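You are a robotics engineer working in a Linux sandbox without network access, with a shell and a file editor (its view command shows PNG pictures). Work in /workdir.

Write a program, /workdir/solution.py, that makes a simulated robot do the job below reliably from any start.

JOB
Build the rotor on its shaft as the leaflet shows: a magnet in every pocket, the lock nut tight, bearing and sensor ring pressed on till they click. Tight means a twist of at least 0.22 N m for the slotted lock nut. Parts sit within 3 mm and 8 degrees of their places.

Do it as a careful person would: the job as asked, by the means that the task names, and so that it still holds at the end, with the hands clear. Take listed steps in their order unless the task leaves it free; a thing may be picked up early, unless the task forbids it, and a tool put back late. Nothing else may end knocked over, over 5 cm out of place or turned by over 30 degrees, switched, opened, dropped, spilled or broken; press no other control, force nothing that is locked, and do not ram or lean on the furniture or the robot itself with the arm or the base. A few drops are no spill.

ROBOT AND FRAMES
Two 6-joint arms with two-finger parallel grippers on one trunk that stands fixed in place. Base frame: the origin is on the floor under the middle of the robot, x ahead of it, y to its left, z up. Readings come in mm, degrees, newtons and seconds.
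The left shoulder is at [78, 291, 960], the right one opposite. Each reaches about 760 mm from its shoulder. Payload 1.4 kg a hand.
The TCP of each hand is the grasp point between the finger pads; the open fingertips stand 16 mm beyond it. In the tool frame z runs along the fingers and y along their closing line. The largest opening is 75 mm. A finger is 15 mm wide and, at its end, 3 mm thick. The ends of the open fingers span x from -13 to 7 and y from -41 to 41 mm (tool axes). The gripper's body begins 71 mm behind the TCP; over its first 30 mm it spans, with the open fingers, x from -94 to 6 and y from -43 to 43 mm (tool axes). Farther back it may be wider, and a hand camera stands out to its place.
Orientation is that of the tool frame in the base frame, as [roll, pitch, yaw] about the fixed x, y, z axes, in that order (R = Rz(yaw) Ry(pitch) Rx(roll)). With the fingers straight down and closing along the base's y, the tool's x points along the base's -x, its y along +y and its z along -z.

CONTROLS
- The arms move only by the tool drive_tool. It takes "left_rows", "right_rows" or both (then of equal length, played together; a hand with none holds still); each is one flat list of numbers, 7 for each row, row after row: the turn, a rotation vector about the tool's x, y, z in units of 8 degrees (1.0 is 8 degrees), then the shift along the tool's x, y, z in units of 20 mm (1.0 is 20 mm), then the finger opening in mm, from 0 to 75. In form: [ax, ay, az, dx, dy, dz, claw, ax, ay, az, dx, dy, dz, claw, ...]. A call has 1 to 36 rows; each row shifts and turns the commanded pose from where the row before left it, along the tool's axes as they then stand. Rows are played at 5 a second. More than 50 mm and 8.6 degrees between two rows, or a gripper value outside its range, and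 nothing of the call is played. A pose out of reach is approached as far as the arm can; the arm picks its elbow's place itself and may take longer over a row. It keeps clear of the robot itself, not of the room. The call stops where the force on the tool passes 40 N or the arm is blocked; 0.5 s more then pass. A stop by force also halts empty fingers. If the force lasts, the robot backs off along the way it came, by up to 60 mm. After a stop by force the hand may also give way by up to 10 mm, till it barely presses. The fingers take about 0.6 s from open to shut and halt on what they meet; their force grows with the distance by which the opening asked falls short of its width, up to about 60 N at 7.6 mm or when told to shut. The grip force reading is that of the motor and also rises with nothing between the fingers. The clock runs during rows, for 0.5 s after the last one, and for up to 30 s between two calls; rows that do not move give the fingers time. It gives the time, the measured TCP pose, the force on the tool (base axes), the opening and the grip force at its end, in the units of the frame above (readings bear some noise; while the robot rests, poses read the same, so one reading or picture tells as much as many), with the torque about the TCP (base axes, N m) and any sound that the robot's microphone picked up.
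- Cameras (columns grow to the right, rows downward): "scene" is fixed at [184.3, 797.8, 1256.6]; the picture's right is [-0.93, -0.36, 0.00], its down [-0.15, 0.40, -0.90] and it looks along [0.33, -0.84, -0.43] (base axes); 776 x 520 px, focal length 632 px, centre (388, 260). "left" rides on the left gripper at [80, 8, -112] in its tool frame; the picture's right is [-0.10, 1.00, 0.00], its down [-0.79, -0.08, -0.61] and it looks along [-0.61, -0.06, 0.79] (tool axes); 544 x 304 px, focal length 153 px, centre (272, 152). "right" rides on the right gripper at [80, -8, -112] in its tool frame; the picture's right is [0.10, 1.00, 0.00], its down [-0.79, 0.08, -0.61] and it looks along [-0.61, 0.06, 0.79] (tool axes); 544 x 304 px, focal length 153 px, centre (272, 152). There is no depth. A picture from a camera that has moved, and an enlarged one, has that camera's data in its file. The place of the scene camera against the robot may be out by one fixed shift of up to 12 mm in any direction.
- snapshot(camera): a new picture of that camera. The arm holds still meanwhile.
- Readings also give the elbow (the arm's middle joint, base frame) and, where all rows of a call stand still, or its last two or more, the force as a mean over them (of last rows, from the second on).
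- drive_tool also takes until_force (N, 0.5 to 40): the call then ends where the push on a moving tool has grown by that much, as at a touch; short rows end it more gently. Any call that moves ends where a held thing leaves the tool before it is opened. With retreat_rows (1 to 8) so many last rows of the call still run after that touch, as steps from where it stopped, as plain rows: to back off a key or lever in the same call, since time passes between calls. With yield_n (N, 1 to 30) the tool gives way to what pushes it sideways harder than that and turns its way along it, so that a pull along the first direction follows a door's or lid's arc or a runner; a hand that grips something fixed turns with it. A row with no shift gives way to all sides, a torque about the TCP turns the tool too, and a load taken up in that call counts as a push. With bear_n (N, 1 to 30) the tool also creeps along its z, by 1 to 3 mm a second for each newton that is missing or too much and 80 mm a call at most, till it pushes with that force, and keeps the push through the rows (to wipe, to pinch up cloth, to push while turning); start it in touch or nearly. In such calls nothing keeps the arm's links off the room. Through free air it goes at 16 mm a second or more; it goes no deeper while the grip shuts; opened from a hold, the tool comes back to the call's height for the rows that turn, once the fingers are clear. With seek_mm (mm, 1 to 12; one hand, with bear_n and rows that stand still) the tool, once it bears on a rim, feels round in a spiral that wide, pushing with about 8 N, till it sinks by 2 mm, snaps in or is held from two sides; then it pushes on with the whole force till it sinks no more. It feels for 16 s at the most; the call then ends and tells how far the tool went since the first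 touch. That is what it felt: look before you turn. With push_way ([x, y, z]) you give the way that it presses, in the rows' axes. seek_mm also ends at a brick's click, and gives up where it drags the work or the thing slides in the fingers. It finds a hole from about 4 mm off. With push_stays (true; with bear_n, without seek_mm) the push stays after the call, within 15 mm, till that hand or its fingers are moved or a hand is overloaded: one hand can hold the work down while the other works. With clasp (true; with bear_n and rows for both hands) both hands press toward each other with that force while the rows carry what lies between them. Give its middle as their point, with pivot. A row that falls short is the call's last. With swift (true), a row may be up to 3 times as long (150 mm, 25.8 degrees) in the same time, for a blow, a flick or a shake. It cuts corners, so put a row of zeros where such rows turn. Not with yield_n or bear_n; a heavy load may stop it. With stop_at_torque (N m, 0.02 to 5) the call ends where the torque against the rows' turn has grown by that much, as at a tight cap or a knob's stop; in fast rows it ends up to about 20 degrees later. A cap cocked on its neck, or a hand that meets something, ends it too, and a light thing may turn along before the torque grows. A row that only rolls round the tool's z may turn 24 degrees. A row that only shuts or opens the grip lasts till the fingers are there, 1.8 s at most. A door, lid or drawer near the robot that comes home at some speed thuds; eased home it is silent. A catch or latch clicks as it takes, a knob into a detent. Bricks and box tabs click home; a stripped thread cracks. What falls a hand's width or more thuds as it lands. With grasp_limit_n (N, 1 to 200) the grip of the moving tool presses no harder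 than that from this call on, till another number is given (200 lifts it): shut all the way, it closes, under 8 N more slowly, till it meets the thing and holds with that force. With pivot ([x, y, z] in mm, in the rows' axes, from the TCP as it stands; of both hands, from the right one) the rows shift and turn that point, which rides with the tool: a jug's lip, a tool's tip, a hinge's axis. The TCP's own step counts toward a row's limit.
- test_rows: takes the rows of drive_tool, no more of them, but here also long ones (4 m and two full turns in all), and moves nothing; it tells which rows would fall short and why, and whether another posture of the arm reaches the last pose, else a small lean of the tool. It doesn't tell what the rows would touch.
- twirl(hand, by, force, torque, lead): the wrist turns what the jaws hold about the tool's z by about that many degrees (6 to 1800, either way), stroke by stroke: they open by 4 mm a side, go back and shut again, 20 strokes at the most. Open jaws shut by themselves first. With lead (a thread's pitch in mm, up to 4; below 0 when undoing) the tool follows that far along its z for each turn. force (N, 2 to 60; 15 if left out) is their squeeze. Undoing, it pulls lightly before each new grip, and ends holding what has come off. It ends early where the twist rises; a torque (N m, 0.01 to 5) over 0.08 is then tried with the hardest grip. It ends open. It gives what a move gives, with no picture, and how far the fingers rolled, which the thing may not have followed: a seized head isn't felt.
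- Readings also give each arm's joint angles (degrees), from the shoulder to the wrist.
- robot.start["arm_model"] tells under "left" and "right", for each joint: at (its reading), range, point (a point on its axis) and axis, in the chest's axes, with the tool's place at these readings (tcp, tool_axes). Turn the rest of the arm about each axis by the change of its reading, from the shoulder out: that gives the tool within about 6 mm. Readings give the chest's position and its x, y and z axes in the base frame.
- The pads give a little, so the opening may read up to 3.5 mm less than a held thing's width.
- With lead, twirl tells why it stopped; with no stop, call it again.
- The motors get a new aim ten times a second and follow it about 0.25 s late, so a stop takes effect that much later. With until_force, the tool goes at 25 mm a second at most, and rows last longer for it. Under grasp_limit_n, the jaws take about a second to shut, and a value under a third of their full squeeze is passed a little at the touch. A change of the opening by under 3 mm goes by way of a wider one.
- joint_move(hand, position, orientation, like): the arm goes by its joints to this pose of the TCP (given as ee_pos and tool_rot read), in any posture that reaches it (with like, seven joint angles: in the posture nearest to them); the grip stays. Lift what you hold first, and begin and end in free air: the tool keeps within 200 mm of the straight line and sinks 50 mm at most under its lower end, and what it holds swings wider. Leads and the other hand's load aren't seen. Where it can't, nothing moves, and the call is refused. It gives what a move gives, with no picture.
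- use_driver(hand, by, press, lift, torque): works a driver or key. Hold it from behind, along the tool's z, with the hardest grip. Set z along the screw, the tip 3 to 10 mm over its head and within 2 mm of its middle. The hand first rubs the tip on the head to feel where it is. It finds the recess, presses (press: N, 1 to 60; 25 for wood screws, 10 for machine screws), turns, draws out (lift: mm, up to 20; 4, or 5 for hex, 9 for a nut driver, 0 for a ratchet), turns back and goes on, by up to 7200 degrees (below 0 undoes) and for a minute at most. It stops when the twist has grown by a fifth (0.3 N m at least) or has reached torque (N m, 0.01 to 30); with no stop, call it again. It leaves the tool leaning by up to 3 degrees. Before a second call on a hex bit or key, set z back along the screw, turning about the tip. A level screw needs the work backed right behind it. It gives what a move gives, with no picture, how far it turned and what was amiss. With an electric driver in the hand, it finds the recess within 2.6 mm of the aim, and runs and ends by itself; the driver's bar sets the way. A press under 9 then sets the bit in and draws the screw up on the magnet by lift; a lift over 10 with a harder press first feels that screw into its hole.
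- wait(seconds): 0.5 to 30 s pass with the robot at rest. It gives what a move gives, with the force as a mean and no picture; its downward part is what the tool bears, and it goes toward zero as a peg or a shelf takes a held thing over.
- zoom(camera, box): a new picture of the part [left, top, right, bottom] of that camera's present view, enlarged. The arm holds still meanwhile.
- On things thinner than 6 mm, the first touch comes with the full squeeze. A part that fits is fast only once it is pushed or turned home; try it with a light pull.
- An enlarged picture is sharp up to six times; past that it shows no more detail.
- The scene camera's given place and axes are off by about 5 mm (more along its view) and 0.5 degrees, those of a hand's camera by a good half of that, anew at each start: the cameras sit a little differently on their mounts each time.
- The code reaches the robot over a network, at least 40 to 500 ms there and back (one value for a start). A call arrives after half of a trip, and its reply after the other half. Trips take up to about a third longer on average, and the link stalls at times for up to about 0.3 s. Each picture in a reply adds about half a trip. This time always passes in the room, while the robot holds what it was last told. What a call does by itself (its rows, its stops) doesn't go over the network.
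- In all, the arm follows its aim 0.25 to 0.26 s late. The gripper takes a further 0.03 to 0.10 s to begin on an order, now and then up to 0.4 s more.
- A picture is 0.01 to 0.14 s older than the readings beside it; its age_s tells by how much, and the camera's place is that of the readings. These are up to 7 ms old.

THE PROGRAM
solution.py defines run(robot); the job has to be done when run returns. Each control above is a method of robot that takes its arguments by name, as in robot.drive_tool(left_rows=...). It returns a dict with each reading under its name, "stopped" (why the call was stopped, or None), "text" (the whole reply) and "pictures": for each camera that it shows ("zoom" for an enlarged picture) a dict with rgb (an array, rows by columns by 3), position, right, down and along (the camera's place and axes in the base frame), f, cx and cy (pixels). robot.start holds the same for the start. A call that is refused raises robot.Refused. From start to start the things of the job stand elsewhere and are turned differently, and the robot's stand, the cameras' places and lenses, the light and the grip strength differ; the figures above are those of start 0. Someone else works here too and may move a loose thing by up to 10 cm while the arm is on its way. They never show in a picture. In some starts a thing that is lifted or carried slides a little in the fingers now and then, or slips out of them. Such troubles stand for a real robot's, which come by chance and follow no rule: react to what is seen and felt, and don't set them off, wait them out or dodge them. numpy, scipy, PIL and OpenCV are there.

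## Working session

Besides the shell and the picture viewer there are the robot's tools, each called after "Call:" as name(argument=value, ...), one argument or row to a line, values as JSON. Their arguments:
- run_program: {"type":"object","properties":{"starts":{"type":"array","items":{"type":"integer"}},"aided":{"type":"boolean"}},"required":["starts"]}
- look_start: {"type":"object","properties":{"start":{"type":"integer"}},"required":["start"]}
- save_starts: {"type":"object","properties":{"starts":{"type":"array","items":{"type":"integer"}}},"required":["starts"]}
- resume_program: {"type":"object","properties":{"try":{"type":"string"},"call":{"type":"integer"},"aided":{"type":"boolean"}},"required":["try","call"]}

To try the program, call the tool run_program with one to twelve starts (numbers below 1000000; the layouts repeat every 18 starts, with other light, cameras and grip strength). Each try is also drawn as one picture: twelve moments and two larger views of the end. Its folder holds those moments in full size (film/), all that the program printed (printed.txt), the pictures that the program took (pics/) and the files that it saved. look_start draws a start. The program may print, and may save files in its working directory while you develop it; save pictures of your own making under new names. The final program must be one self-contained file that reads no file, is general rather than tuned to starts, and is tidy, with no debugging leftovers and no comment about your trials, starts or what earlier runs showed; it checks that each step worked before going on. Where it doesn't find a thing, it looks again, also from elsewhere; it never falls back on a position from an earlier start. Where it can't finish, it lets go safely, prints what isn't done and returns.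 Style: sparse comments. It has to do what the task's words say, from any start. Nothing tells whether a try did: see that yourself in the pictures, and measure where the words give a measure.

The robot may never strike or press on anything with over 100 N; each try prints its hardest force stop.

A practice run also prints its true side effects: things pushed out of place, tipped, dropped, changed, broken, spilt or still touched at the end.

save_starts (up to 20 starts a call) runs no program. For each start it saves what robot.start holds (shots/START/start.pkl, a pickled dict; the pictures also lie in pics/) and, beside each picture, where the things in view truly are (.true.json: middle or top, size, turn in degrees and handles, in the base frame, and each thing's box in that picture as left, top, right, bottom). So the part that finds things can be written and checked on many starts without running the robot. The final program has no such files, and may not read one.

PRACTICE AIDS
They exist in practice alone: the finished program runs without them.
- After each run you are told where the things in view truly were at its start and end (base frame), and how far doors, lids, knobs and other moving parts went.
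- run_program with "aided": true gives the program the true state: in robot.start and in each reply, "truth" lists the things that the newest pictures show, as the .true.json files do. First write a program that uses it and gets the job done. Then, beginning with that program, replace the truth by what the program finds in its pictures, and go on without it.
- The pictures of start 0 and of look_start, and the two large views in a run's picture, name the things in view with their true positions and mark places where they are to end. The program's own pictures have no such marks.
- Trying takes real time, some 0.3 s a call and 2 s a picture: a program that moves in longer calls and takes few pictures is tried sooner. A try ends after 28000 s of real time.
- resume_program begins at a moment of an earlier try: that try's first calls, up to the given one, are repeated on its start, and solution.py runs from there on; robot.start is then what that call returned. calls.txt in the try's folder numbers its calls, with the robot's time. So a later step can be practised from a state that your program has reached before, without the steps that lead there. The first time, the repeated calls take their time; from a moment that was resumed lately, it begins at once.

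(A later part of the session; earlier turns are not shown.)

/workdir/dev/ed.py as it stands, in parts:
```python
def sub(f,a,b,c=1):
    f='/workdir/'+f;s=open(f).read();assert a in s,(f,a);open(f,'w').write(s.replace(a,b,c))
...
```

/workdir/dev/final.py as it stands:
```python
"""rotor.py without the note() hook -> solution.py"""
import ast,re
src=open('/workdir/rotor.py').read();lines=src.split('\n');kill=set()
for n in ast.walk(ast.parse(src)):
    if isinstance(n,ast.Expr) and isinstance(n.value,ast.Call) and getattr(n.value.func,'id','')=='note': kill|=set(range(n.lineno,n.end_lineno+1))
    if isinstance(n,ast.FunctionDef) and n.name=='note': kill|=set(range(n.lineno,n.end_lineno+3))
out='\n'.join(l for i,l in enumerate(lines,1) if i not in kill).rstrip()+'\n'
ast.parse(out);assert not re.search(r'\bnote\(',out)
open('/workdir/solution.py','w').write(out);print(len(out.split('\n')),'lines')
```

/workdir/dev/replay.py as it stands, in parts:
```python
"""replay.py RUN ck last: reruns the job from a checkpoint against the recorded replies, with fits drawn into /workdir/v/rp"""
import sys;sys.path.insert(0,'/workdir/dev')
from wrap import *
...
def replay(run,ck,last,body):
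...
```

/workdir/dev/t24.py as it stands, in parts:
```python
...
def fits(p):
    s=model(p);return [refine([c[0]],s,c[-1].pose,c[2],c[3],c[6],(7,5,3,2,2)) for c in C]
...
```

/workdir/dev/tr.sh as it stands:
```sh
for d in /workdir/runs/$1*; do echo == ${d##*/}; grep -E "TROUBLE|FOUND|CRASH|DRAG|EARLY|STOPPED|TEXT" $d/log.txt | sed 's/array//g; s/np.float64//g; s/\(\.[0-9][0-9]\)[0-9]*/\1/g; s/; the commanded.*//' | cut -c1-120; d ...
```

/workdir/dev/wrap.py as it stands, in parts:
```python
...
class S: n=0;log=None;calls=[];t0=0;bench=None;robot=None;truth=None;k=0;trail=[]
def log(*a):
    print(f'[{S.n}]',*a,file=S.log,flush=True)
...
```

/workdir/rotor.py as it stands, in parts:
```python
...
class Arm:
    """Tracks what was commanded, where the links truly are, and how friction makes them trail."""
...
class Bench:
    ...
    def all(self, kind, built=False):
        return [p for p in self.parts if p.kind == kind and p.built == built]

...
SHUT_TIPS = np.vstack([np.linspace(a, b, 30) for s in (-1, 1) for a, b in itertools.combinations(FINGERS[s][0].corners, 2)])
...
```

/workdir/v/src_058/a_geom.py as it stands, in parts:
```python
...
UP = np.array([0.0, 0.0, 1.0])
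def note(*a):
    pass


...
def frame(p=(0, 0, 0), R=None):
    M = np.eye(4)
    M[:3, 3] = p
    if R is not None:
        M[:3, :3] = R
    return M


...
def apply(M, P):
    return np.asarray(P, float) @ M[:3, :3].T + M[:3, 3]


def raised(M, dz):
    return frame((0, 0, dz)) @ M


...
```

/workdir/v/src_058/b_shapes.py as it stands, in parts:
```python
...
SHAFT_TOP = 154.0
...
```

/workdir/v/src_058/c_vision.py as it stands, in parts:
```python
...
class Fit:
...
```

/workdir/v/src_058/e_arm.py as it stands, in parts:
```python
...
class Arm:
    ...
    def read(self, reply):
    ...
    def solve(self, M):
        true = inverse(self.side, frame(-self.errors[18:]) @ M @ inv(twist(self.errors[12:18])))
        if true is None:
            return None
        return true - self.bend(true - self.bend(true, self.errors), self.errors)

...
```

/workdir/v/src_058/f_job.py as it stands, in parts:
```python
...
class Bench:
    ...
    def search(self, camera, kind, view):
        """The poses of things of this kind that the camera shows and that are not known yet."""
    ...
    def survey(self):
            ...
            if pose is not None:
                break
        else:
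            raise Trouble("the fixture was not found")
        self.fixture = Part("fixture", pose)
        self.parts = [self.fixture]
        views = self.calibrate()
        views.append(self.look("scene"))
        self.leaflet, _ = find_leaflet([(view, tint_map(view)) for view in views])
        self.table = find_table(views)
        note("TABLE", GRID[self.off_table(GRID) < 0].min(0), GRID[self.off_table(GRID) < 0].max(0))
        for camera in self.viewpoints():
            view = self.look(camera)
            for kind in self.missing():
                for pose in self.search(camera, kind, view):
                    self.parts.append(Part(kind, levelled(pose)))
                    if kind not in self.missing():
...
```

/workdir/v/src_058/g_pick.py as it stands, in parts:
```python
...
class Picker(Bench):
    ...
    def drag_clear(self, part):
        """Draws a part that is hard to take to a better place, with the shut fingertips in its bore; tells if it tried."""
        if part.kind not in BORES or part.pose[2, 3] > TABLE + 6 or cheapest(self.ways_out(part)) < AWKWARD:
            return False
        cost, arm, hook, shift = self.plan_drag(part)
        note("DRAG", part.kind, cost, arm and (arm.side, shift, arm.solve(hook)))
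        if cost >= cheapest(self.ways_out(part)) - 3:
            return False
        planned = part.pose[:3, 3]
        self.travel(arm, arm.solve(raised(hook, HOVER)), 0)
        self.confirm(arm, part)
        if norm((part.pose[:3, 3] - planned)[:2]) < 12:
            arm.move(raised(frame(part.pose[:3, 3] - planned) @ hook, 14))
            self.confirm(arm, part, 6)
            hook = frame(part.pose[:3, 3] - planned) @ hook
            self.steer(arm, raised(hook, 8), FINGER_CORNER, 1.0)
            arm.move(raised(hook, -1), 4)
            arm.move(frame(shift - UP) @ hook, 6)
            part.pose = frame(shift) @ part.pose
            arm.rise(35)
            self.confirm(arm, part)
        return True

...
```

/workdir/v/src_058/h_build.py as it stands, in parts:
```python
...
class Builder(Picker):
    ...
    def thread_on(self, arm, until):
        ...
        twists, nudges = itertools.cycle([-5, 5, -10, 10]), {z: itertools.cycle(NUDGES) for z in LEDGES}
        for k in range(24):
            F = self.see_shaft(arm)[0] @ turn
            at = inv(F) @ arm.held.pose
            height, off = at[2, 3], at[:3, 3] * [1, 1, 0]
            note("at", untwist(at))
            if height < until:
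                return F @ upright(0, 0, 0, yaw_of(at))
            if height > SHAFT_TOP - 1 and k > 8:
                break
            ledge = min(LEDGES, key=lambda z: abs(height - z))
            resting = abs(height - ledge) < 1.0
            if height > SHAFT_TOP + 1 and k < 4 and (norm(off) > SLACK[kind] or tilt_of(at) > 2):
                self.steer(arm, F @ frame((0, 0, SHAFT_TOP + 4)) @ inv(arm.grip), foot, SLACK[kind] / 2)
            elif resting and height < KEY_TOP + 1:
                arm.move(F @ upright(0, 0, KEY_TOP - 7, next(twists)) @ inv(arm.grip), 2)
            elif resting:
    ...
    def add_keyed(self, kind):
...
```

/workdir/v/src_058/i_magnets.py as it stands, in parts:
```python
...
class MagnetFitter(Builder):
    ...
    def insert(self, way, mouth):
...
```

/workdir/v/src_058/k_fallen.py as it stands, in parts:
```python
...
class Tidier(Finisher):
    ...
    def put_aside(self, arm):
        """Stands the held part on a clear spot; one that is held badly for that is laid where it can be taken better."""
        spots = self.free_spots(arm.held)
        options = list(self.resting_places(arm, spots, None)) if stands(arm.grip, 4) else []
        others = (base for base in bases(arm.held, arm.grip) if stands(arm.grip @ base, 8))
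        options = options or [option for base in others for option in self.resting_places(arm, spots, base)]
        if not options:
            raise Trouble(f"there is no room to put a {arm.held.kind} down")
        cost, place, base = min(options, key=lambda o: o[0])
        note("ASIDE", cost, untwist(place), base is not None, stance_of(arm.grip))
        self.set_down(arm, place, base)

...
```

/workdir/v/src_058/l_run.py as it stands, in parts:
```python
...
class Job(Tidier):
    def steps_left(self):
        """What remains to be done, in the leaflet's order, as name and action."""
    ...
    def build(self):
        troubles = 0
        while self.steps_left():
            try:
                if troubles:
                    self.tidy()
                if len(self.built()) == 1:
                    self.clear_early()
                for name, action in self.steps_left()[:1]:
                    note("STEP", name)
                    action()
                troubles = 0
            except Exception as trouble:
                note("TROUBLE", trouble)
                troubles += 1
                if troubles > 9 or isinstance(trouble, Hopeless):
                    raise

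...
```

```bash
cd /workdir; f(){ grep -v "CHECKPOINT" runs/058_start$1/log.txt | awk -F'[][]' -v a=$2 -v b=$3 '$2>=a && $2<=b' | sed 's/array//g; s/np.float64//g; s/\(\.[0-9][0-9]\)[0-9]*/\1/g' | cut -c1-${4:-150}; echo; }; f 202 715 775; f 210 108 130; f 209 118 262; f 208 476 632 260 | head -40
```

```text
[718] at [ -0.98   0.09 157.8    1.18  -0.05  -0.18]
[720] at [  1.95  -0.55 155.55   0.67  -2.65  -0.08]
[724] at [  2.7    0.65 156.76  -0.09   0.71   0.08]
[727] at [ -1.15  -0.49 155.02  -0.04   1.43   0.07]
[729] at [ 11.     0.58 156.64   0.51  -3.61  -0.34]
[731] at [ 11.7    0.91 156.48   0.28  -3.23  -0.12]
[733] at [ 11.88   1.07 156.38   0.33  -2.51  -0.04]
[735] at [ 16.68   3.29 156.77   0.64  -4.61  -0.06]
[737] at [ 19.33   4.96 142.74   1.    -1.72  -0.04]
[737] TROUBLE the left hand is far off its aim | real 1701 sim 1490
[739] ASIDE 9.74e-05 [405. 105. 740.   0.   0. -30.] False 43.38
[747] STEP bearing | real 1718 sim 1513
[747] PLAN bearing 2.00 left 25 32.0 -30.55 -30.00 False
[757] width 30.2
[761] at [ -2.7   -1.04 162.35   0.12   0.31  -0.  ]
[763] at [  0.17   0.58 157.84  -0.15  -0.01   0.05]
[765] at [ -0.6   -0.05 136.68  -0.17   0.3   -0.1 ]
[766] HEARD snap
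[767] PRESSED 13 True
[769] SEAT 132.45
[770] STEP sensor ring | real 1753 sim 1551
[771] PLAN ring 19.00 right 45 34.0 20.00 50.0 [405. 105.]

[109] at [ -0.04   0.99 106.24   0.     0.34  -0.27]
[113] SEAT 51.0 51.15
[113] STEP lower stack | real 375 sim 233
[113] PLAN stack 1.88 left 40 58.0 21.50 -39.82 False
[121] width 57.2
[122] TEXT drive_tool stopped in row 7 (left hand): the arm was blocked; the commanded pose is now the measured one | left joints allow a turn about t
[126] at [  1.4    0.76 170.12   0.8    0.13  -0.25]
[128] at [  3.17   2.54 140.07  -0.07   0.2    0.25]
[130] at [ -0.76   1.5  135.85   0.03   0.16  -0.13]

[120] SEAT 59.0 58.98
[120] STEP 6 lower magnets | real 384 sim 230
[120] PLAN magnet 1.58 left 20 16.6 -31.21 0.26 False
[127] width 15.6
[129] TROUBLE a magnet slipped out of the left hand | real 408 sim 250
[130] TEXT drive_tool stopped in row 1 (left hand): the held thing left the tool; the commanded pose is now the measured one | left joints allow a tur
[130] TROUBLE the left arm was stopped | real 408 sim 251
[140] GUESS magnet 0.71 (([409.52, 331.35, 750.28]), ([-0.85,  0.41, -0.32]))
[140] FOUND magnet [409.52 331.35 750.28] [-0.85 -0.41  0.32]
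[140] HOLD 23.05 left (55, Grip(width=(24.0), opening=(38.0), height=(0.37), setback=(-8.82e-15), squeeze=60, weight=0.1, aside=(11.35)), -65.77)
[149] width 4.2
[149] TROUBLE the fingers missed a magnet | real 434 sim 289
[160] GUESS magnet 0.42 (([416.78, 343.12, 753.57]), ([0.01, 0.01, 1.  ]))
[172] AGAIN magnet 0.28 (([406.34, 330.76, 751.47]), ([-0.,  0., -1.]))
[184] GUESS magnet 0.1 (([421.46, 299.84, 758.83]), ([0.  , 0.01, 1.  ]))
[195] GUESS magnet 0.27 (([ 277.94, -109.93,  748.73]), ([-0.05,  1.  ,  0.03]))
[204] GUESS magnet 0.33 (([ 369.54, -261.6 ,  741.69]), ([-1.  ,  0.07,  0.02]))
[213] GUESS magnet 0.27 (([ 503.96, -285.36,  740.62]), ([-1.  ,  0.04, -0.01]))
[222] GUESS magnet 0 False
[241] GUESS magnet 0.20 (([ 474.4 , -297.41,  746.82]), ([-0.07,  0.99, -0.09]))
[252] GUESS magnet 0.78 (([406.51, 331.65, 752.9 ]), ([-0.02,  0.01, -1.  ]))
[252] FOUND magnet [406.66 331.8  752.9 ] [-0.02 -0.01  1.  ]
[252] STEP 6 lower magnets | real 737 sim 562
[252] PLAN magnet 1.40 left 20 16.6 -27.55 0.26 False
[258] width 15.7

[482] width 56.7
[485] TEXT drive_tool stopped in row 9 (right hand): the held thing left the tool; the commanded pose is now the measured one | right joints allow a turn about the tool's z of: [120.0, -120.0] / stopped in row 9 (right hand): the held thing left the tool; the 
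[485] TROUBLE a disc slipped out of the right hand | real 1006 sim 923
[488] TEXT drive_tool None | right hand out of reach, approached as far as the arm can: row 11 (row 11: the arm can't take that pose from this posture; short by 8.0 mm and 2.0 degrees) / right joints allow a turn about the tool's z of: [50.0, 0.0]
[490] TROUBLE the right arm was stopped | real 1010 sim 932
[501] GUESS disc 0.42 (([ 771.21, -177.58,  746.19]), ([-0.22,  0.24,  0.95]))
[507] AGAIN disc -0.01 (([ 783.86, -158.49,  773.27]), ([-0.52,  0.85,  0.01]))
[513] GUESS disc 0.84 (([ 699.84, -446.93,  740.78]), ([0.01, 0.01, 1.  ]))
[513] FOUND disc [ 699.79 -446.98  740.79] [0.01 0.01 1.  ]
[513] STEP upper disc | real 1068 sim 982
[513] PLAN disc 4.61 right 45 58.0 -20.97 60.05 False
[518] TROUBLE a disc is not where it was | real 1079 sim 993
[529] GUESS disc 0.57 (([ 772.  , -401.43,  742.32]), ([-0.05, -0.02,  1.  ]))
[535] AGAIN disc 0.48 (([ 771.88, -401.08,  738.66]), ([0.01, 0.01, 1.  ]))
[538] AGAIN disc 0.87 (([ 770.72, -400.81,  738.9 ]), ([0.02, 0.01, 1.  ]))
[538] FOUND disc [ 770.67 -400.86  738.9 ] [0.02 0.01 1.  ]
[538] DRAG disc 3.92 ('right', ([-50.,   0.,   0.]), ([ -8.35,  83.65,  38.01,   3.64, -11.95, -69.79]))
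[549] TROUBLE a disc is not where it was | real 1135 sim 1059
[556] GUESS disc 0.55 (([ 766.28, -400.31,  735.82]), ([-0.01,  0.01,  1.  ]))
[562] AGAIN disc 0.85 (([ 760.86, -400.07,  739.94]), ([0.02, 0.  , 1.  ]))
[562] FOUND disc [ 760.79 -400.1   739.94] [0.02 0.   1.  ]
[562] DRAG disc 2.73 ('right', ([-50.,   0.,   0.]), ([ -8.42,  79.43,  46.71,  -0.81, -11.94, -69.78]))
[575] TROUBLE a disc is not where it was | real 1187 sim 1120
[585] GUESS disc 0.58 (([ 751.19, -399.05,  741.18]), ([0.01, 0.01, 1.  ]))
[591] AGAIN disc 0.48 (([ 750.91, -398.88,  739.28]), ([0.01, 0.01, 1.  ]))
[591] FOUND disc [ 750.86 -398.93  739.28] [0.01 0.01 1.  ]
[591] DRAG disc 2.09 ('right', ([-50.,   0.,   0.]), ([-4.01, 78.46, 49.09, -3.03, -3.69, 56.42]))
[604] TROUBLE a disc is not where it was | real 1239 sim 1184
[614] GUESS disc 0.85 (([ 732.31, -398.03,  740.19]), ([0., 0., 1.]))
[614] FOUND disc [ 732.31 -398.04  740.19] [0. 0. 1.]
[614] STEP upper disc | real 1257 sim 1203
[614] PLAN disc 9.59 right 50 58.0 1.84 80.05 False
[625] width 57.1
[629] at [ -1.81  -0.42 165.88  -0.02  -0.23   0.97]
[631] at [  1.9    0.32 139.15  -0.38   0.22  -0.97]
```

```bash
cd /workdir; cat > dev/r2.py <<'E'
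import sys;sys.path.insert(0,'/workdir/dev')
from replay import *
mv=Arm.move
def move(s,goal,*a,**k):
    mv(s,goal,*a,**k);lo=lambda M:apply(M,SHUT_TIPS)[apply(M,SHUT_TIPS)[:,2].argmin()]
    log('   tip goal',lo(goal),'at',lo(s.pose),'disc',[p.middle for p in S.b.all('disc')])
Arm.move=move
def body(b):
    S.b=b;b.add_keyed('disc')
for ck,last in((538,549),(562,575),(591,604)):
    b=replay('058_start208',ck,last,body);print(open('log.txt').read())
E
python3 dev/r2.py 2>&1 | grep -v "^.... *mv\|^$" | sed 's/array//g; s/np.float64//g; s/\(\.[0-9][0-9]\)[0-9]*/\1/g' | cut -c1-150 | grep -v " mv "
```

```text
Traceback (most recent call last):
  File "/workdir/dev/r2.py", line 11, in <module>
    b=replay('058_start208',ck,last,body);print(open('log.txt').read())
  File "/workdir/dev/replay.py", line 26, in replay
    b=restore(run,ck)
  File "/workdir/dev/wrap.py", line 36, in restore
    S.n=n;b=U(open(glob.glob(f'/workdir/runs/{run}*/ck/{n}.pkl')[0],'rb')).load()
                   ~~~~~~~~~~~~~~~~~~~~~~~~~~~~~~~~~~~~~~~~~~~~~^^^
IndexError: list index out of range
```

```bash
cd /workdir; ls runs/058_start208/ck | sort -n | tr '\n' ' '; sed -i 's/S.b=b;b.add_keyed/S.b=b;b.tidy();b.add_keyed/; s/((538,549),(562,575),(591,604))/((518,549),(549,575),(575,604))/' dev/r2.py; python3 dev/r2.py 2>&1 | sed 's/array//g; s/np.float64//g; s/\(\.[0-9][0-9]\)[0-9]*/\1/g' | cut -c1-150 | awk '/DRAG/{p=1} /TROUBLE/{print;p=0} p' | grep -v " mv "
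```

```text
69.pkl 91.pkl 117.pkl 137.pkl 182.pkl 216.pkl 241.pkl 264.pkl 286.pkl 331.pkl 355.pkl 377.pkl 400.pkl 424.pkl 446.pkl 472.pkl 485.pkl 490.pkl 513.pkl 518.pkl 549.pkl 575.pkl 604.pkl 614.pkl 639.pkl 658.pkl 786.pkl 814.pkl [538] DRAG disc 3.92 ('right', ([-50.,   0.,   0.]), ([ -8.35,  83.65,  38.01,   3.64, -11.95, -69.79]))
[541]   fit disc 0.93 134 [-0.34  0.11  0.53  0.42 -1.04 -0.14]
[542]    tip goal [ 773.83 -399.28  754.43] at [ 773.1  -398.36  754.4 ] disc [([ 771.02, -400.91,  739.43])]
[543]   fit disc 0.93 134 [-0.66  0.27  0.11  0.45 -1.05 -0.1 ]
[544]    tip goal [ 774.53 -399.44  748.55] at [ 776.16 -400.63  752.67] disc [([ 771.72, -401.07,  739.55])]
[545]    tip goal [ 774.53 -399.44  748.55] at [ 774.76 -398.71  749.05] disc [([ 771.72, -401.07,  739.55])]
[546]    tip goal [ 774.53 -399.44  739.55] at [ 774.16 -399.79  739.96] disc [([ 771.72, -401.07,  739.55])]
[547]    tip goal [ 724.53 -399.44  739.55] at [ 726.8  -398.74  741.08] disc [([ 771.72, -401.07,  739.55])]
[549]   fit disc 0.11 130 [ -17.06   -9.32   -1.58    0.19    0.36 -101.59]
[549] TROUBLE a disc is not where it was
[562] DRAG disc 2.73 ('right', ([-50.,   0.,   0.]), ([ -8.42,  79.43,  46.71,  -0.81, -11.94, -69.78]))
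[565]   fit disc 0.93 134 [ 0.82 -0.27 -0.54  0.38 -1.01 -0.86]
[566]    tip goal [ 762.75 -398.37  754.4 ] at [ 763.69 -397.61  756.96] disc [([ 759.94, -400.  ,  739.4 ])]
[567]   fit disc 0.93 134 [-0.48  0.2   0.49  0.41 -0.99 -0.24]
[568]    tip goal [ 763.25 -398.48  748.89] at [ 762.6  -398.28  747.74] disc [([ 760.44, -400.11,  739.89])]
[572]    tip goal [ 763.25 -398.48  739.89] at [ 764.82 -398.84  741.49] disc [([ 760.44, -400.11,  739.89])]
[573]    tip goal [ 713.25 -398.48  739.89] at [ 714.39 -397.46  740.48] disc [([ 760.44, -400.11,  739.89])]
[575]   fit disc 0.13 134 [ -12.43  -10.36    1.1    -0.67    0.   -102.51]
[575] TROUBLE a disc is not where it was
[591] DRAG disc 2.09 ('right', ([-50.,   0.,   0.]), ([-4.01, 78.46, 49.09, -3.03, -3.69, 56.42]))
[594]   fit disc 0.94 134 [ 0.52 -0.87  0.45  0.39 -0.75 -0.3 ]
[595]    tip goal [ 751.73 -401.04  754.72] at [ 751.23 -400.39  755.54] disc [([ 750.18, -398.19,  739.72])]
[596]   fit disc 0.94 134 [-0.43 -0.06  0.66  0.44 -0.77  0.04]
[597]    tip goal [ 752.14 -400.9   749.39] at [ 751.07 -400.6   749.9 ] disc [([ 750.58, -398.05,  740.39])]
[600]    tip goal [ 752.14 -400.9   749.39] at [ 751.84 -400.73  748.56] disc [([ 750.58, -398.05,  740.39])]
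[601]    tip goal [ 752.14 -400.9   740.39] at [ 748.86 -400.96  738.05] disc [([ 750.58, -398.05,  740.39])]
[602]    tip goal [ 702.14 -400.9   740.39] at [ 706.25 -400.44  747.45] disc [([ 750.58, -398.05,  740.39])]
[604]   fit disc 0.34 134 [-18.22   7.82   6.64   5.21   2.09 140.1 ]
[604] TROUBLE a disc is not where it was
```

```bash
cd /workdir; python3 - <<'E'
import sys;sys.path.insert(0,'/workdir/dev')
from ed import *
sub('src/g_pick.py','''            arm.move(raised(hook, -1), 4)
            arm.move(frame(shift - UP) @ hook, 6)
''','''            arm.move(raised(hook, -2), 4, learn=False)
            arm.move(frame(shift - 5 * UP) @ hook, 6, learn=False)
''')
sub('src/h_build.py','''            if height > SHAFT_TOP - 1 and k > 8:''','''            if height > SHAFT_TOP - 1 and k > (3 if norm(off) > 9 else 8):''')
sub('src/l_run.py','troubles > 9','troubles > 14')
E
sh dev/build.sh; cat src/a_geom.py; sed -n 176,260p src/b_shapes.py
```

```text
"""Builds the rotor on its shaft: disc, stack, magnets, stack, magnets, disc, nut, bearing, ring.

Lengths are in mm, angles in degrees. Parts are located by fitting their edges in the pictures.
"""
import collections
import contextlib
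import itertools
import math

import cv2
import numpy as np
from numpy.linalg import inv, norm
from scipy.optimize import least_squares, linear_sum_assignment
from scipy.spatial import ConvexHull, cKDTree
from scipy.spatial.transform import Rotation

TABLE = 740.0
UP = np.array([0.0, 0.0, 1.0])


def note(*a):
    pass


class Trouble(Exception):
    """A step did not work out."""


class Hopeless(Exception):
    """The job cannot be finished."""


class Stopped(Trouble):
    """The robot ended a move early."""


# ---------------------------------------------------------------- geometry

def rot_x(a):
    c, s = math.cos(math.radians(a)), math.sin(math.radians(a))
    return np.array([[1, 0, 0], [0, c, -s], [0, s, c]])


def rot_y(a):
    c, s = math.cos(math.radians(a)), math.sin(math.radians(a))
    return np.array([[c, 0, s], [0, 1, 0], [-s, 0, c]])


def rot_z(a):
    c, s = math.cos(math.radians(a)), math.sin(math.radians(a))
    return np.array([[c, -s, 0], [s, c, 0], [0, 0, 1]])


def rot(v):
    return cv2.Rodrigues(np.radians(np.asarray(v, float)))[0]


def rotvec(R):
    return Rotation.from_matrix(R).as_rotvec(degrees=True)


def frame(p=(0, 0, 0), R=None):
    M = np.eye(4)
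    M[:3, 3] = p
    if R is not None:
        M[:3, :3] = R
    return M


def upright(x, y, z, yaw=0.0):
    return frame((x, y, z), rot_z(yaw))


def twist(x):
    return frame(x[:3], rot(x[3:6]))


def untwist(M):
    return np.r_[M[:3, 3], rotvec(M[:3, :3])]


def apply(M, P):
    return np.asarray(P, float) @ M[:3, :3].T + M[:3, 3]


def raised(M, dz):
    return frame((0, 0, dz)) @ M


def yaw_of(M):
    return math.degrees(math.atan2(M[1, 0] - M[0, 1], M[0, 0] + M[1, 1]))


def tilt_of(M):
    return math.degrees(math.acos(min(1.0, M[2, 2])))


def headed(grip):
    """A frame in the tool's axes, turned about its z till its x is along the hand's heading."""
    return grip @ upright(0, 0, 0, math.degrees(math.atan2(-grip[1, 0], grip[1, 1])))


def lattice(*axes):
    return np.array(list(itertools.product(*axes)), float)


def wrap(a, period=360.0):
    return (a + period / 2) % period - period / 2


def between(A, B, t):
    return A @ twist(untwist(inv(A) @ B) * t)


# ---------------------------------------------------------------- kinematics

DOWN = np.diag([-1.0, 1.0, -1.0])
SHOULDER = {"left": np.array([60.0, 300.0, 960.0]), "right": np.array([60.0, -300.0, 960.0])}
WRIST_TO_TCP = np.array([44.0, 0.0, 166.3])
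UPPER_ARM, FOREARM, WRIST_LINK = 264.0, np.array([245.0, 0.0, 60.0]), 74.0
Q_MIN = np.array([-100.0, -88.0, 26.0, -88.0, -88.0, -118.0])
Q_MAX = np.array([100.0, 118.0, 170.0, 88.0, 88.0, 118.0])


def leaning(yaw, lean):
    """Tool axes with a level closing line and the fingers pointing down and towards yaw."""
    return rot_z(yaw) @ DOWN @ rot_y(-lean)


def links(side, q):
    """Shoulder, elbow, first and second wrist joint, and the tool's pose."""
    swing, pitch = rot_z(q[0]), rot_y(q[1] + q[2] + q[3] - 180)
    shoulder = SHOULDER[side] + swing[:, 0] * 20
    elbow = shoulder + swing @ rot_y(q[1])[:, 2] * UPPER_ARM
    knuckle = elbow + swing @ rot_y(q[1] + q[2] - 90) @ FOREARM
    wrist = knuckle - swing @ pitch[:, 2] * WRIST_LINK
    R = swing @ pitch @ rot_x(q[4]) @ rot_z(q[5]) @ DOWN
    return shoulder, elbow, knuckle, wrist, frame(wrist + R @ WRIST_TO_TCP, R)


def forward(side, q):
    return links(side, q)[4]


def inverse(side, M):
    w = M[:3, 3] - M[:3, :3] @ WRIST_TO_TCP - SHOULDER[side]
    swing = math.degrees(math.atan2(w[1], w[0]))
    R = rot_z(-swing) @ M[:3, :3] @ DOWN
    pitch = math.atan2(R[0, 2], R[2, 2])
    x = math.hypot(w[0], w[1]) - 20 + WRIST_LINK * math.sin(pitch)
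    z = w[2] + WRIST_LINK * math.cos(pitch)
    fore = math.hypot(FOREARM[0], FOREARM[2])
    c = (x * x + z * z - UPPER_ARM ** 2 - fore ** 2) / (2 * UPPER_ARM * fore)
    if abs(c) > 1:
        return None
    bend = math.acos(c)
    q2 = math.atan2(x, z) - math.atan2(fore * math.sin(bend), UPPER_ARM + fore * c)
    q3 = bend + math.atan2(FOREARM[2], FOREARM[0])
    q5 = -math.asin(max(-1.0, min(1.0, R[1, 2])))
    q6 = math.atan2(R[1, 0], R[1, 1])
    return np.degrees([math.radians(swing), q2, q3, pitch + math.pi - q2 - q3, q5, q6])


def margin(q):
    return -99.0 if q is None else float(min((q - Q_MIN).min(), (Q_MAX - q).min()))


def bearing_from(side, p):
    d = np.asarray(p)[:2] - SHOULDER[side][:2]
    return math.degrees(math.atan2(d[1], d[0]))


    shape = Shape(edges, [base, boss, collar, key] + shaft + bolts, [base, boss] + shaft, 90)
    shape.radius, shape.height = 56.0, 14.0
    return shape


POCKET_ANGLES = range(30, 360, 60)
POCKET_RADIUS = 21.48
MAGNET_SIZE = np.array([4.6, 16.6, 24.0])
MAGNET_MIDDLE = UP * 12
TRAY_HEIGHT = 11.8
TRAY_SLOTS = [frame((x, y, 4)) for x in (-24, 24) for y in (-48, 0, 48)]
TRAY_BORDER = outline(rectangle(-39.5, 39.5, -67.5, 67.5), TRAY_HEIGHT, trim=4)[:, :3]
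SHAFT_TOP = 154.0
FIXTURE = make_fixture()
SHAPES = {
    "disc": round_part(29, 8, keyed_bore(8), 360),
    "stack": round_part(29, 26, keyed_bore(26), 360, pocket_rims(26)),
    "nut": make_nut(),
    "bearing": round_part(16, 10, [circle(r, 9.3, shade, step=2) for r, shade in ((12.95, 1), (8.85, -1), (6, 1))], 0,
                          step=2, chamfer=0.7),
    "ring": round_part(17, 10, [circle(4.5, 10, 1, step=0.8)], 0, step=1.5),
    "magnet": make_magnet(),
    "tray": make_tray([]),
}
SLOTTED_TRAY = make_tray(TRAY_SLOTS)

FINGER_EDGE, FINGER_TIP = 6.5, 16.0
FINGER_PROFILE = [(16.0, 2.82), (-11.26, 7.62), (-35.0, 17.45), (-58.0, 26.0)]


def finger_hulls(sign):
    def section(z, thick):
        back = -5.85 - 0.88 * (FINGER_TIP - z)
        return [(x, sign * d, z) for x, d in ((FINGER_EDGE, 0), (FINGER_EDGE, thick), (back, 0), (back, 3.0 + thick / 4))]
    return [Hull(section(*a) + section(*b)) for a, b in zip(FINGER_PROFILE, FINGER_PROFILE[1:])]


FINGERS = {sign: finger_hulls(sign) for sign in (-1, 1)}
CAMERA_BLOCK = apply(frame((80, 0, -111.3), rot_y(-37.5)), Box((-11, 11), (-21, 21), (-24, 0)).corners)
HAND_BODY = [Box((-94, 10), (-48, 48), (-101, -58)), Box((-76, -12), (-34, 34), (-200, -101)),
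             Box((-12, 80), (-14, 14), (-128, -114)), Hull(CAMERA_BLOCK)]
MOUNT = {"left": frame((80, 8, -111.3), rot((-28.47, -31.37, 91.78))),
         "right": frame((80, -8, -111.3), rot((-30.56, -27.75, 81.12)))}
HAND_OUTLINE = np.vstack([HAND_BODY[0].corners, lattice([0], (-55, 55), [FINGER_TIP])])
STAND_FRONT, STAND_TOP = 162.0, 842.0


def room_to_stand(M):
    """Room between the hand, with its camera, and the robot's own stand and arm bases."""
    P = apply(M, CAMERA_BLOCK)
    d = np.vstack([P, apply(M, HAND_OUTLINE)])[:, [0, 2]] - [STAND_FRONT, STAND_TOP]
    to_base = min(norm(P.mean(0)[:2] - s[:2]) for s in SHOULDER.values()) - 140
    return min((norm(d.clip(0), axis=1) + d.max(1).clip(max=0)).min() - 8, to_base)


class HandShape:
    def __init__(self, width, boxes=2):
        self.width, self.boxes = width, boxes
        self.pieces = [(h, np.array([0, s * width / 2, 0])) for s in (-1, 1) for h in FINGERS[s]]
        self.body = [(h, np.zeros(3)) for h in HAND_BODY]

    def edges(self, eye):
        lines = []
        for s in (-1, 1):
            ridge = [(FINGER_EDGE, s * (self.width / 2 + d), z) for z, d in FINGER_PROFILE[:3]]
            inner = s * (self.width / 2 + 0.07)
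            lines += [line(a, b, step=1.5) for a, b in zip(ridge, ridge[1:])]
            lines.append(line((FINGER_EDGE, inner, FINGER_TIP), ridge[0], step=0.4, trim=0.6))
            if self.width > 50:
                heel = (-5.85, inner, FINGER_TIP)
                lines.append(line((FINGER_EDGE, inner, FINGER_TIP), heel, step=1.2, trim=2.5))
                lines.append(line(heel, (-32.25, s * (self.width / 2 + 1), -14), step=2, trim=3))
        return np.vstack(lines)

    def hides(self, eye, P, grow):
        hidden = np.zeros(len(P), bool)
        for hull, shift in self.pieces + self.body[:self.boxes]:
            hidden |= hull.hides(eye - shift, P - shift, grow)
        return hidden

    def corners(self):
        return np.vstack([h.corners + shift for h, shift in self.pieces + self.body])
```

```bash
cd /workdir; cat src/c_vision.py src/d_survey.py
```

```text
# ---------------------------------------------------------------- vision

class View:
    """A picture with its camera's pose and the things known to block it."""

    def __init__(self, picture, camera=None):
        self.rgb = np.asarray(picture["rgb"], np.float32)
        self.f, self.centre = float(picture["f"]), np.array([picture["cx"], picture["cy"]], float)
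        if camera is None:
            camera = frame(picture["position"], np.array([picture[k] for k in ("right", "down", "along")]).T)
        self.camera = camera
        self.size = np.array(self.rgb.shape[1::-1])
        self.blockers = []
        self._responses = None

    def project(self, P):
        X = apply(inv(self.camera), P)
        return X[..., :2] / np.maximum(X[..., 2:], 1e-3) * self.f + self.centre

    def inside(self, uv, border=3):
        return ((uv > border) & (uv < self.size - border)).all(-1)

    def sample(self, image, uv):
        grid = (np.atleast_3d(uv) if uv.ndim == 3 else uv[None]).astype(np.float32) - 0.5
        out = cv2.remap(image, grid[..., 0], grid[..., 1], cv2.INTER_LINEAR, borderMode=cv2.BORDER_REPLICATE)
        return out if uv.ndim == 3 else out[0]

    def blocked(self, P, blockers, grow=0.8):
        hidden = np.zeros(len(P), bool)
        for shape, M in blockers:
            back = inv(M)
            hidden |= shape.hides(apply(back, self.camera[:3, 3]), apply(back, P), grow)
        return hidden

    def responses(self):
        """How strongly each pixel looks like an edge, for eight directions."""
        if self._responses is None:
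            soft = cv2.GaussianBlur(self.rgb, (0, 0), 1.0)
            gx, gy = cv2.Sobel(soft, -1, 1, 0) / 8, cv2.Sobel(soft, -1, 0, 1) / 8
            xx, xy, yy = (gx * gx).sum(2), (gx * gy).sum(2), (gy * gy).sum(2)
            power = xx + yy + 1e-6
            strength = power / (power + (1.0 + 0.03 * soft.mean(2)) ** 2)
            maps = []
            for a in np.arange(8) * math.pi / 8:
                c, s = math.cos(a), math.sin(a)
                maps.append(strength * ((xx * c * c + 2 * xy * c * s + yy * s * s) / power) ** 5)
            maps = np.array(maps, np.float32)
            self._responses = [cv2.GaussianBlur(m, (0, 0), 1.3) for m in maps - 0.5 * maps.mean(0)]
        return self._responses

    def trace(self, shape, M, blockers=()):
        """The shape's visible edge samples: points, pixels, normals, shades and Jacobians."""
        K = inv(self.camera) @ M
        E = shape.edges(inv(K)[:3, 3])
        X, D = apply(K, E[:, :3]), E[:, 3:6] @ K[:3, :3].T
        depth = np.maximum(X[:, 2:], 1e-3)
        uv = X[:, :2] / depth * self.f + self.centre
        along = D[:, :2] - X[:, :2] / depth * D[:, 2:]
        length = norm(along, axis=1)
        keep = self.inside(uv) & (X[:, 2] > 10) & (length > 0.2)
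        keep[keep] = ~self.blocked(apply(M, E[keep, :3]), list(self.blockers) + list(blockers))
        E, X, uv, along = E[keep], X[keep], uv[keep], along[keep] / length[keep, None]
        n = np.c_[-along[:, 1], along[:, 0]]
        a = (np.c_[n, -(n * X[:, :2]).sum(1) / X[:, 2]] * self.f / X[:, 2:]) @ K[:3, :3]
        return uv, n, E[:, 6], np.c_[a, np.radians(np.cross(E[:, :3], a))]

    def nearest_edges(self, uv, n, shade, reach):
        """Offset along each normal to the likeliest edge, and a weight for it."""
        s = np.arange(-reach - 1.5, reach + 1.6, 0.5)
        spots = uv[:, None] + s[None, :, None] * n[:, None]
        t = np.c_[n[:, 1], -n[:, 0]][:, None] * 1.3
        profile = sum(self.sample(self.rgb, spots + k * t) for k in (-1, 0, 1)) / 3
        step = profile[:, 4:] - profile[:, :-4]
        g = norm(step, axis=2)
        a, b, c = g[:, :-2], g[:, 1:-1], g[:, 2:]
        valid = (b >= a) & (b >= c) & (step[:, 1:-1].sum(2) * shade[:, None] >= 0)
        s = s[3:-3]
        i = np.argmax(valid * np.sqrt(b) * np.exp(-0.7 * (s / reach) ** 2), 1)
        k = np.arange(len(uv))
        a, b, c = a[k, i], b[k, i], c[k, i]
        offset = s[i] + np.clip((a - c) / (2 * (a - 2 * b + c) - 1e-6), -1, 1) * 0.5
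        floor = 4.0 + 0.06 * profile.mean((1, 2))
        return offset, valid[k, i] * b * b / (b * b + floor * floor)


class Fit:
    def __init__(self, pose, info, score, count):
        self.pose, self.info, self.score, self.count = pose, info, score, count


def prior_info(sigma):
    sigma = np.asarray(sigma, float)
    return np.diag(sigma ** -2.0) if sigma.ndim == 1 else inv(sigma)


def spread(pose, across, up, tilt, yaw):
    """Uncertainties given in the room's axes, as a covariance in the axes of this pose."""
    R = np.kron(np.eye(2), pose[:3, :3])
    return R.T @ np.diag(np.array([across, across, up, tilt, tilt, yaw]) ** 2.0) @ R


def refine(views, shape, start, prior, sigma, blockers=(), reaches=(5, 3, 2, 2)):
    """Pulls the shape's edges onto those of the pictures, held near the prior pose."""
    M, held = start, prior_info(sigma)
    info, score, count = np.zeros((6, 6)), 0.0, 0
    for reach in reaches:
        rows = []
        for view in views:
            uv, n, shade, J = view.trace(shape, M, blockers)
            if len(uv):
                rows.append(np.c_[J, np.array(view.nearest_edges(uv, n, shade, reach)).T])
        if sum(map(len, rows)) < 12:
            return Fit(start, np.zeros((6, 6)), 0.0, 0)
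        rows = np.vstack(rows)
        J, offset, weight = rows[:, :6], rows[:, 6], rows[:, 7]
        away, x = untwist(inv(prior) @ M), np.zeros(6)
        trust = min(1.0, 60 / len(J)) / (0.12 * reach) ** 2
        for scale in (0.6, 0.4, 0.3, 0.2, 0.2):
            w = trust * weight / (1 + ((offset - J @ x) / (scale * reach)) ** 2)
            info = J.T @ (J * w[:, None])
            x = np.linalg.solve(info + held, J.T @ (w * offset) - held @ away)
        M = M @ twist(x)
        score, count = float((weight * np.exp(-(offset - J @ x) ** 2)).mean()), len(J)
    return Fit(M, info, score, count)


def best_shift(view, shape, M, span, blockers):
    """Slides the shape across the line of sight, by up to span mm, to where its edges match best."""
    uv, n, _, _ = view.trace(shape, M, blockers)
    if len(uv) < 12:
        return -1.0, M
    pick = np.linspace(0, len(uv) - 1, min(len(uv), 160)).astype(int)
    depth = np.clip(apply(inv(view.camera), apply(M, [0, 0, getattr(shape, "height", 0)]))[2], 30, None)
    r = int(np.clip(span * view.f / depth, 2, 110))
    maps = view.responses()
    total = np.zeros((2 * r + 1, 2 * r + 1), np.float32)
    bins = np.round(np.arctan2(n[pick, 1], n[pick, 0]) * 8 / math.pi).astype(int) % 8
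    for (u, v), k in zip(uv[pick].astype(int), bins):
        patch = maps[k][max(v - r, 0):v + r + 1, max(u - r, 0):u + r + 1]
        top, left = max(r - v, 0), max(r - u, 0)
        total[top:top + patch.shape[0], left:left + patch.shape[1]] += patch
    axis = np.linspace(-1, 1, 2 * r + 1) ** 2
    total *= 1 - 0.08 * (axis[:, None] + axis)
    v, u = np.unravel_index(total.argmax(), total.shape)
    shift = view.camera[:3, :2] @ [u - r, v - r] * depth / view.f
    return total.max() / len(pick), frame(shift) @ M


def locate(view, shape, prior, sigma, span, variants=None, blockers=(), keep=3):
    """Searches round the prior pose (and variants of it, in its own axes) and refines the best."""
    variants = [np.eye(4)] if variants is None else variants
    rough = sorted(((*best_shift(view, shape, prior @ V, span, blockers), i) for i, V in enumerate(variants)),
                   key=lambda r: -r[0])[:keep]
    fits = [refine([view], shape, M, prior @ variants[i], sigma, blockers, (7, 5, 3, 2, 2)) for _, M, i in rough]
    _, M, i = rough[0]
    fits.append(refine([view], shape, M, prior @ variants[i], sigma, blockers, (14, 10, 7, 5, 3, 2, 2)))
    return max(fits, key=lambda f: f.score)


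def turns(period, step):
    return [upright(0, 0, 0, a) for a in np.arange(-period / 2, period / 2, step)] if period else None


# ---------------------------------------------------------------- finding things on the table

TINTS = {"table": (0, 0), "gold": (0.44, -0.40), "orange": (0.45, -0.16), "blue": (0.17, 0.42),
         "cream": (0.32, -0.11), "white": (0.32, -0.04), "steel": (0.24, 0.07)}
LOOKS = {"fixture": (["orange"], 30, 52, 14), "tray": (["cream", "white"], 0, 40, 11), "disc": (["gold"], 13, 27, 8),
         "stack": (["steel", "white"], 0, 27, 26), "ring": (["blue"], 6, 15, 10),
         "nut": (["steel", "white"], 8, 14, 11), "bearing": (["steel", "white"], 7, 15, 10)}
CELL = 2.0
GRID = np.stack(np.meshgrid(np.arange(200, 860, CELL), np.arange(-700, 700, CELL), indexing="ij"), -1)
LEAFLET_HALF, LEAFLET_SLOPE = 211.0, np.array([0.5, 0.0, 0.866])


def tint_map(view):
    """For each pixel the index of its tint, judged against the table's colour."""
    logs = np.log(cv2.GaussianBlur(view.rgb, (0, 0), 0.7) + 8)
    chroma = np.dstack([logs[..., 0] - logs[..., 1], logs[..., 2] - logs[..., 1]])
    green = chroma[(chroma[..., 0] < -0.1) & (abs(chroma[..., 1] - 0.07) < 0.22)]
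    if len(green) < 200:
        return np.full(chroma.shape[:2], -1, np.float32)
    chroma = chroma - np.median(green, 0)
    tints = np.argmin([norm(chroma - tint, axis=2) for tint in TINTS.values()], 0).astype(np.float32)
    light, bare = logs.mean(2), tinted(tints, ["table"])
    around = cv2.blur(light * bare, (41, 41)) / (cv2.blur(bare, (41, 41)) + 1e-6)
    tints[(bare > 0) & (light < around - 0.45)] = list(TINTS).index("steel")
    return tints


def tinted(tints, names):
    return np.isin(tints, [list(TINTS).index(n) for n in names]).astype(np.float32)


def bareness(view):
    """For each cell of the plan: 1 if the picture shows bare table there, -1 if something else, 0 if it is hidden."""
    P = np.dstack([GRID, np.full(GRID.shape[:2], TABLE)])
    uv = view.project(P)
    seen = view.inside(uv)
    seen[seen] = ~view.blocked(P[seen], view.blockers, 5)
    return np.where(view.sample(tinted(tint_map(view), ["table"]), uv) > 0.5, 1, -1) * seen


def find_table(views):
    """The table's edges as lines whose normals point outwards."""
    votes = np.array([bareness(view) for view in views])
    bare = cv2.erode(((votes.min(0) >= 0) & (votes.max(0) > 0)).astype(np.uint8), np.ones((3, 3), np.uint8))
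    _, labels, stats, _ = cv2.connectedComponentsWithStats(bare)
    areas = stats[:, cv2.CC_STAT_AREA] * (np.arange(len(stats)) > 0)
    return ConvexHull(GRID[areas[labels] > 0.1 * areas.max()]).equations


def annulus_mean(plan, inner, outer):
    k = np.arange(-int(outer / CELL), int(outer / CELL) + 1) * CELL
    r = np.hypot(*np.meshgrid(k, k))
    kernel = ((r >= inner) & (r <= outer)).astype(np.float32)
    return cv2.filter2D(plan, -1, kernel / kernel.sum(), borderType=cv2.BORDER_CONSTANT)


def peaks(score, least, apart, most=5):
    places = []
    while len(places) < most and score.max() > least:
        places.append(GRID[np.unravel_index(score.argmax(), score.shape)])
        score = score * (norm(GRID - places[-1], axis=2) >= apart)
    return places


def candidates(view, tints, kind):
    """Places on the table where the colours suit this kind of thing, likeliest first."""
    names, inner, outer, height = LOOKS[kind]
    uv = view.project(np.dstack([GRID, np.full(GRID.shape[:2], TABLE + height)]))
    seen = view.inside(uv, 1)
    own, bare = (view.sample(tinted(tints, n), uv) * seen for n in (names, ["table"]))
    reach = 84 if kind == "tray" else outer + 6
    score = annulus_mean(own, inner, outer) * (0.15 + 0.85 * annulus_mean(bare, reach, reach + 10))
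    return peaks(score, 0.27, 1.8 * outer + 10)


def find_leaflet(views):
    """The pose of the leaflet's foot line, x pointing backwards, and how well it fits."""
    def face(s, t):
        return LEAFLET_SLOPE * t + [0, s, 0]

    across, heights = np.linspace(-1, 1, 12) * (LEAFLET_HALF - 8), (10, 35, 60, 85, 110)
    white = [face(s, 7) for s in across] + [face(k * (LEAFLET_HALF - 6), t) for k in (-1, 1) for t in heights]
    bare = [(-7, s, 0) for s in across] + [face(k * (LEAFLET_HALF + 7), t) for k in (-1, 1) for t in heights]
    probes, sign = np.array(white + bare), np.repeat([1, -1], len(white))
    best, best_score = np.array([700.0, 0.0, 0.0]), 0.0
    for blur, ranges in ((2.5, (np.arange(-160, 161, 10), np.arange(-450, 451, 15), np.arange(-48, 49, 4))),
                         (1.0, (np.arange(-12, 13, 2), np.arange(-18, 19, 3), np.arange(-4, 4.1, 0.5)))):
        masks = [cv2.GaussianBlur(tinted(t, ["white", "cream"]) - tinted(t, ["table"]), (0, 0), blur) for _, t in views]
        spots = np.array([(best[0] + x, best[1] + y, TABLE) for x in ranges[0] for y in ranges[1]])
        results = []
        for yaw in best[2] + ranges[2]:
            P = spots[:, None] + probes @ rot_z(yaw).T
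            score = np.zeros(len(spots))
            for (view, _), mask in zip(views, masks):
                uv = view.project(P)
                score += (view.sample(mask, uv) * view.inside(uv) * sign).mean(1) / len(views)
            results.append((score.max(), *spots[score.argmax(), :2], yaw))
        best_score, *best = max(results)
    return upright(best[0], best[1], TABLE, best[2]), best_score


class Leaflet:
    face = Hull([LEAFLET_SLOPE * t + [x, s * LEAFLET_HALF, 0] for t, x in ((0, 0), (305, 0), (0, 190)) for s in (-1, 1)])

    def hides(self, eye, P, grow):
        return self.face.hides(eye, P, grow)
```

```bash
cd /workdir; python3 dev/final.py; python3 - <<'E'
import ast,re,collections
src=open('/workdir/solution.py').read();t=ast.parse(src)
print('long',[(i,len(l)) for i,l in enumerate(src.split('\n'),1) if len(l)>132])
loads=collections.Counter();stores=collections.defaultdict(list)
for n in ast.walk(t):
    if isinstance(n,ast.Attribute):
        if isinstance(n.ctx,ast.Load): loads[n.attr]+=1
        else: stores[n.attr].append(n.lineno)
    if isinstance(n,ast.Name):
        if isinstance(n.ctx,ast.Load): loads[n.id]+=1
        else: stores[n.id].append(n.lineno)
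    if isinstance(n,(ast.FunctionDef,ast.ClassDef)): stores[n.name].append(n.lineno)
print('unused',{k:v for k,v in stores.items() if not loads[k] and k not in('_','__init__','run')})
for f in ast.walk(t):
    if isinstance(f,ast.FunctionDef):
        L={n.id for n in ast.walk(f) if isinstance(n,ast.Name) and isinstance(n.ctx,ast.Load)}
        St={n.id for n in ast.walk(f) if isinstance(n,ast.Name) and isinstance(n.ctx,ast.Store)}|{a.arg for a in f.args.args}
        u=St-L-{'_','self'}
        if u: print(f.name,u)
print([l for l in src.split('\n') if re.search(r'#(?! ---)',l)])
print(len(re.findall(r'\n\n\n\n',src)),re.findall(r'\n\n\n    def \w+',src),re.findall(r'[^\n]\n\n(?:# ---|class |def )[^\n]*',src))
E
grep -n "\.info\b\|Fit(" solution.py
```

```text
2624 lines
long [(2317, 137), (2323, 136), (2469, 133)]
unused {}
edges {'eye'}
put_aside {'cost'}
build {'name'}
['# An edge sample is a point, its direction and its shade: +1 if the side on the left', '# (seen from the eye) is the darker one, -1 if it is the lighter one, 0 if that is open.', 'STIFFNESS = np.array([1.4, 1.4, 1.4, 0.175, 0.175, 0.175])  # N m per degree', 'USUAL_SAG = np.array([0.0, 0.0, 0.2, 0.4, 0.35, 0.0])  # degrees per N m', "# An arm's errors: joint offsets, joint sag, a twist of the tool, a shift of the base.", '        self.sided = kind == "stack"  # whether its top can be told from its underside', "# height, setback and aside place the fingertips' corner, from the middle of the part's foot", 'GRIP_ANGLES = {"disc": (10, 360), "stack": (10, 360), "magnet": (90, 180)}  # step and period', '        if part.kind == "magnet" and ray[2] > -0.5 * norm(ray):  # a low view tells little of its distance', '        across = 0.1 if part.kind == "bearing" else 1.0  # its gleaming rims tell little of its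 distance', '# pushes on a part that rests on a ledge: their length, and their angle to the way in which the axis seems to lie', 'TIPPED = rot_y(8)  # a magnet enters with its leading edge lowest', "# where that edge lands, along and across the hand's heading, and how far it is dragged; 0 is the pocket's far wall", 'TIGHT = 0.55  # N m as read from the motors, well clear of their friction']
0 [] ['y\n\ndef rot_x(a):', '.\n\ndef circle(r, z, shade=0, centre=(0, 0), step=3.0, gaps=()):', 'n\n\nclass View:', 'b\n\nclass Job(Tidier):']
515:        self.pose, self.info, self.score, self.count = pose, info, score, count
540:            return Fit(start, np.zeros((6, 6)), 0.0, 0)
551:    return Fit(M, info, score, count)
```

```bash
cd /workdir; sed -n '2317p;2323p;2469p' solution.py; python3 - <<'E'
import sys;sys.path.insert(0,'/workdir/dev')
from ed import *
sub('src/c_vision.py','''class Fit:
    def __init__(self, pose, info, score, count):
        self.pose, self.info, self.score, self.count = pose, info, score, count
''','''Fit = collections.namedtuple("Fit", "pose score count")
''')
sub('src/c_vision.py','info, score, count = np.zeros((6, 6)), 0.0, 0','score, count = 0.0, 0')
sub('src/c_vision.py','Fit(start, np.zeros((6, 6)), 0.0, 0)','Fit(start, 0.0, 0)')
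sub('src/c_vision.py','Fit(M, info, score, count)','Fit(M, score, count)')
sub('src/c_vision.py','''            info = J.T @ (J * w[:, None])
            x = np.linalg.solve(info + held, J.T''','''            x = np.linalg.solve(J.T @ (J * w[:, None]) + held, J.T''')
sub('src/d_survey.py','x pointing backwards, and how well it fits.','x pointing backwards.')
sub('src/d_survey.py','best, best_score = np.array([700.0, 0.0, 0.0]), 0.0','best = 700.0, 0.0, 0.0')
sub('src/d_survey.py','best_score, *best = max(results)','best = max(results)[1:]')
sub('src/d_survey.py','best[2]), best_score','best[2])')
sub('src/f_job.py','self.leaflet, _ = find_leaflet','self.leaflet = find_leaflet')
sub('src/l_run.py','''                for name, action in self.steps_left()[:1]:
                    note("STEP", name)''','''                for _, action in self.steps_left()[:1]:
                    note("STEP", _)''')
sub('src/k_fallen.py','''        cost, place, base = min(options, key=lambda o: o[0])
        note("ASIDE", cost,''','''        _, place, base = min(options, key=lambda o: o[0])
        note("ASIDE", _,''')
E
grep -n "\.score *=\|\.pose *= .*fit\b\|fit\.pose *=" src/*.py | head
```

```text
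            starts += [(self.fixture.pose @ frame(UP * z), 4, turns(shape.symmetry, 8)) for z in np.arange(self.top(), SHAFT_TOP + 2, 5)]
            return max((agreement(views, shape, f.pose, spread(f.pose, 5, 4, 1, 4), blockers, least) for f in fits), key=lambda o: o[1])
                if self.strain(arm, frame(p) @ stance, heading, 30) < math.inf and self.clearance(frame(p) @ stance, 0, cloud) > 0.5:
src/g_pick.py:188:        part.pose = fit.pose if part.askew else levelled(fit.pose, fit.pose[2, 3])
src/h_build.py:62:        part.pose = self.fixture.pose @ inv(F) @ fit.pose
```

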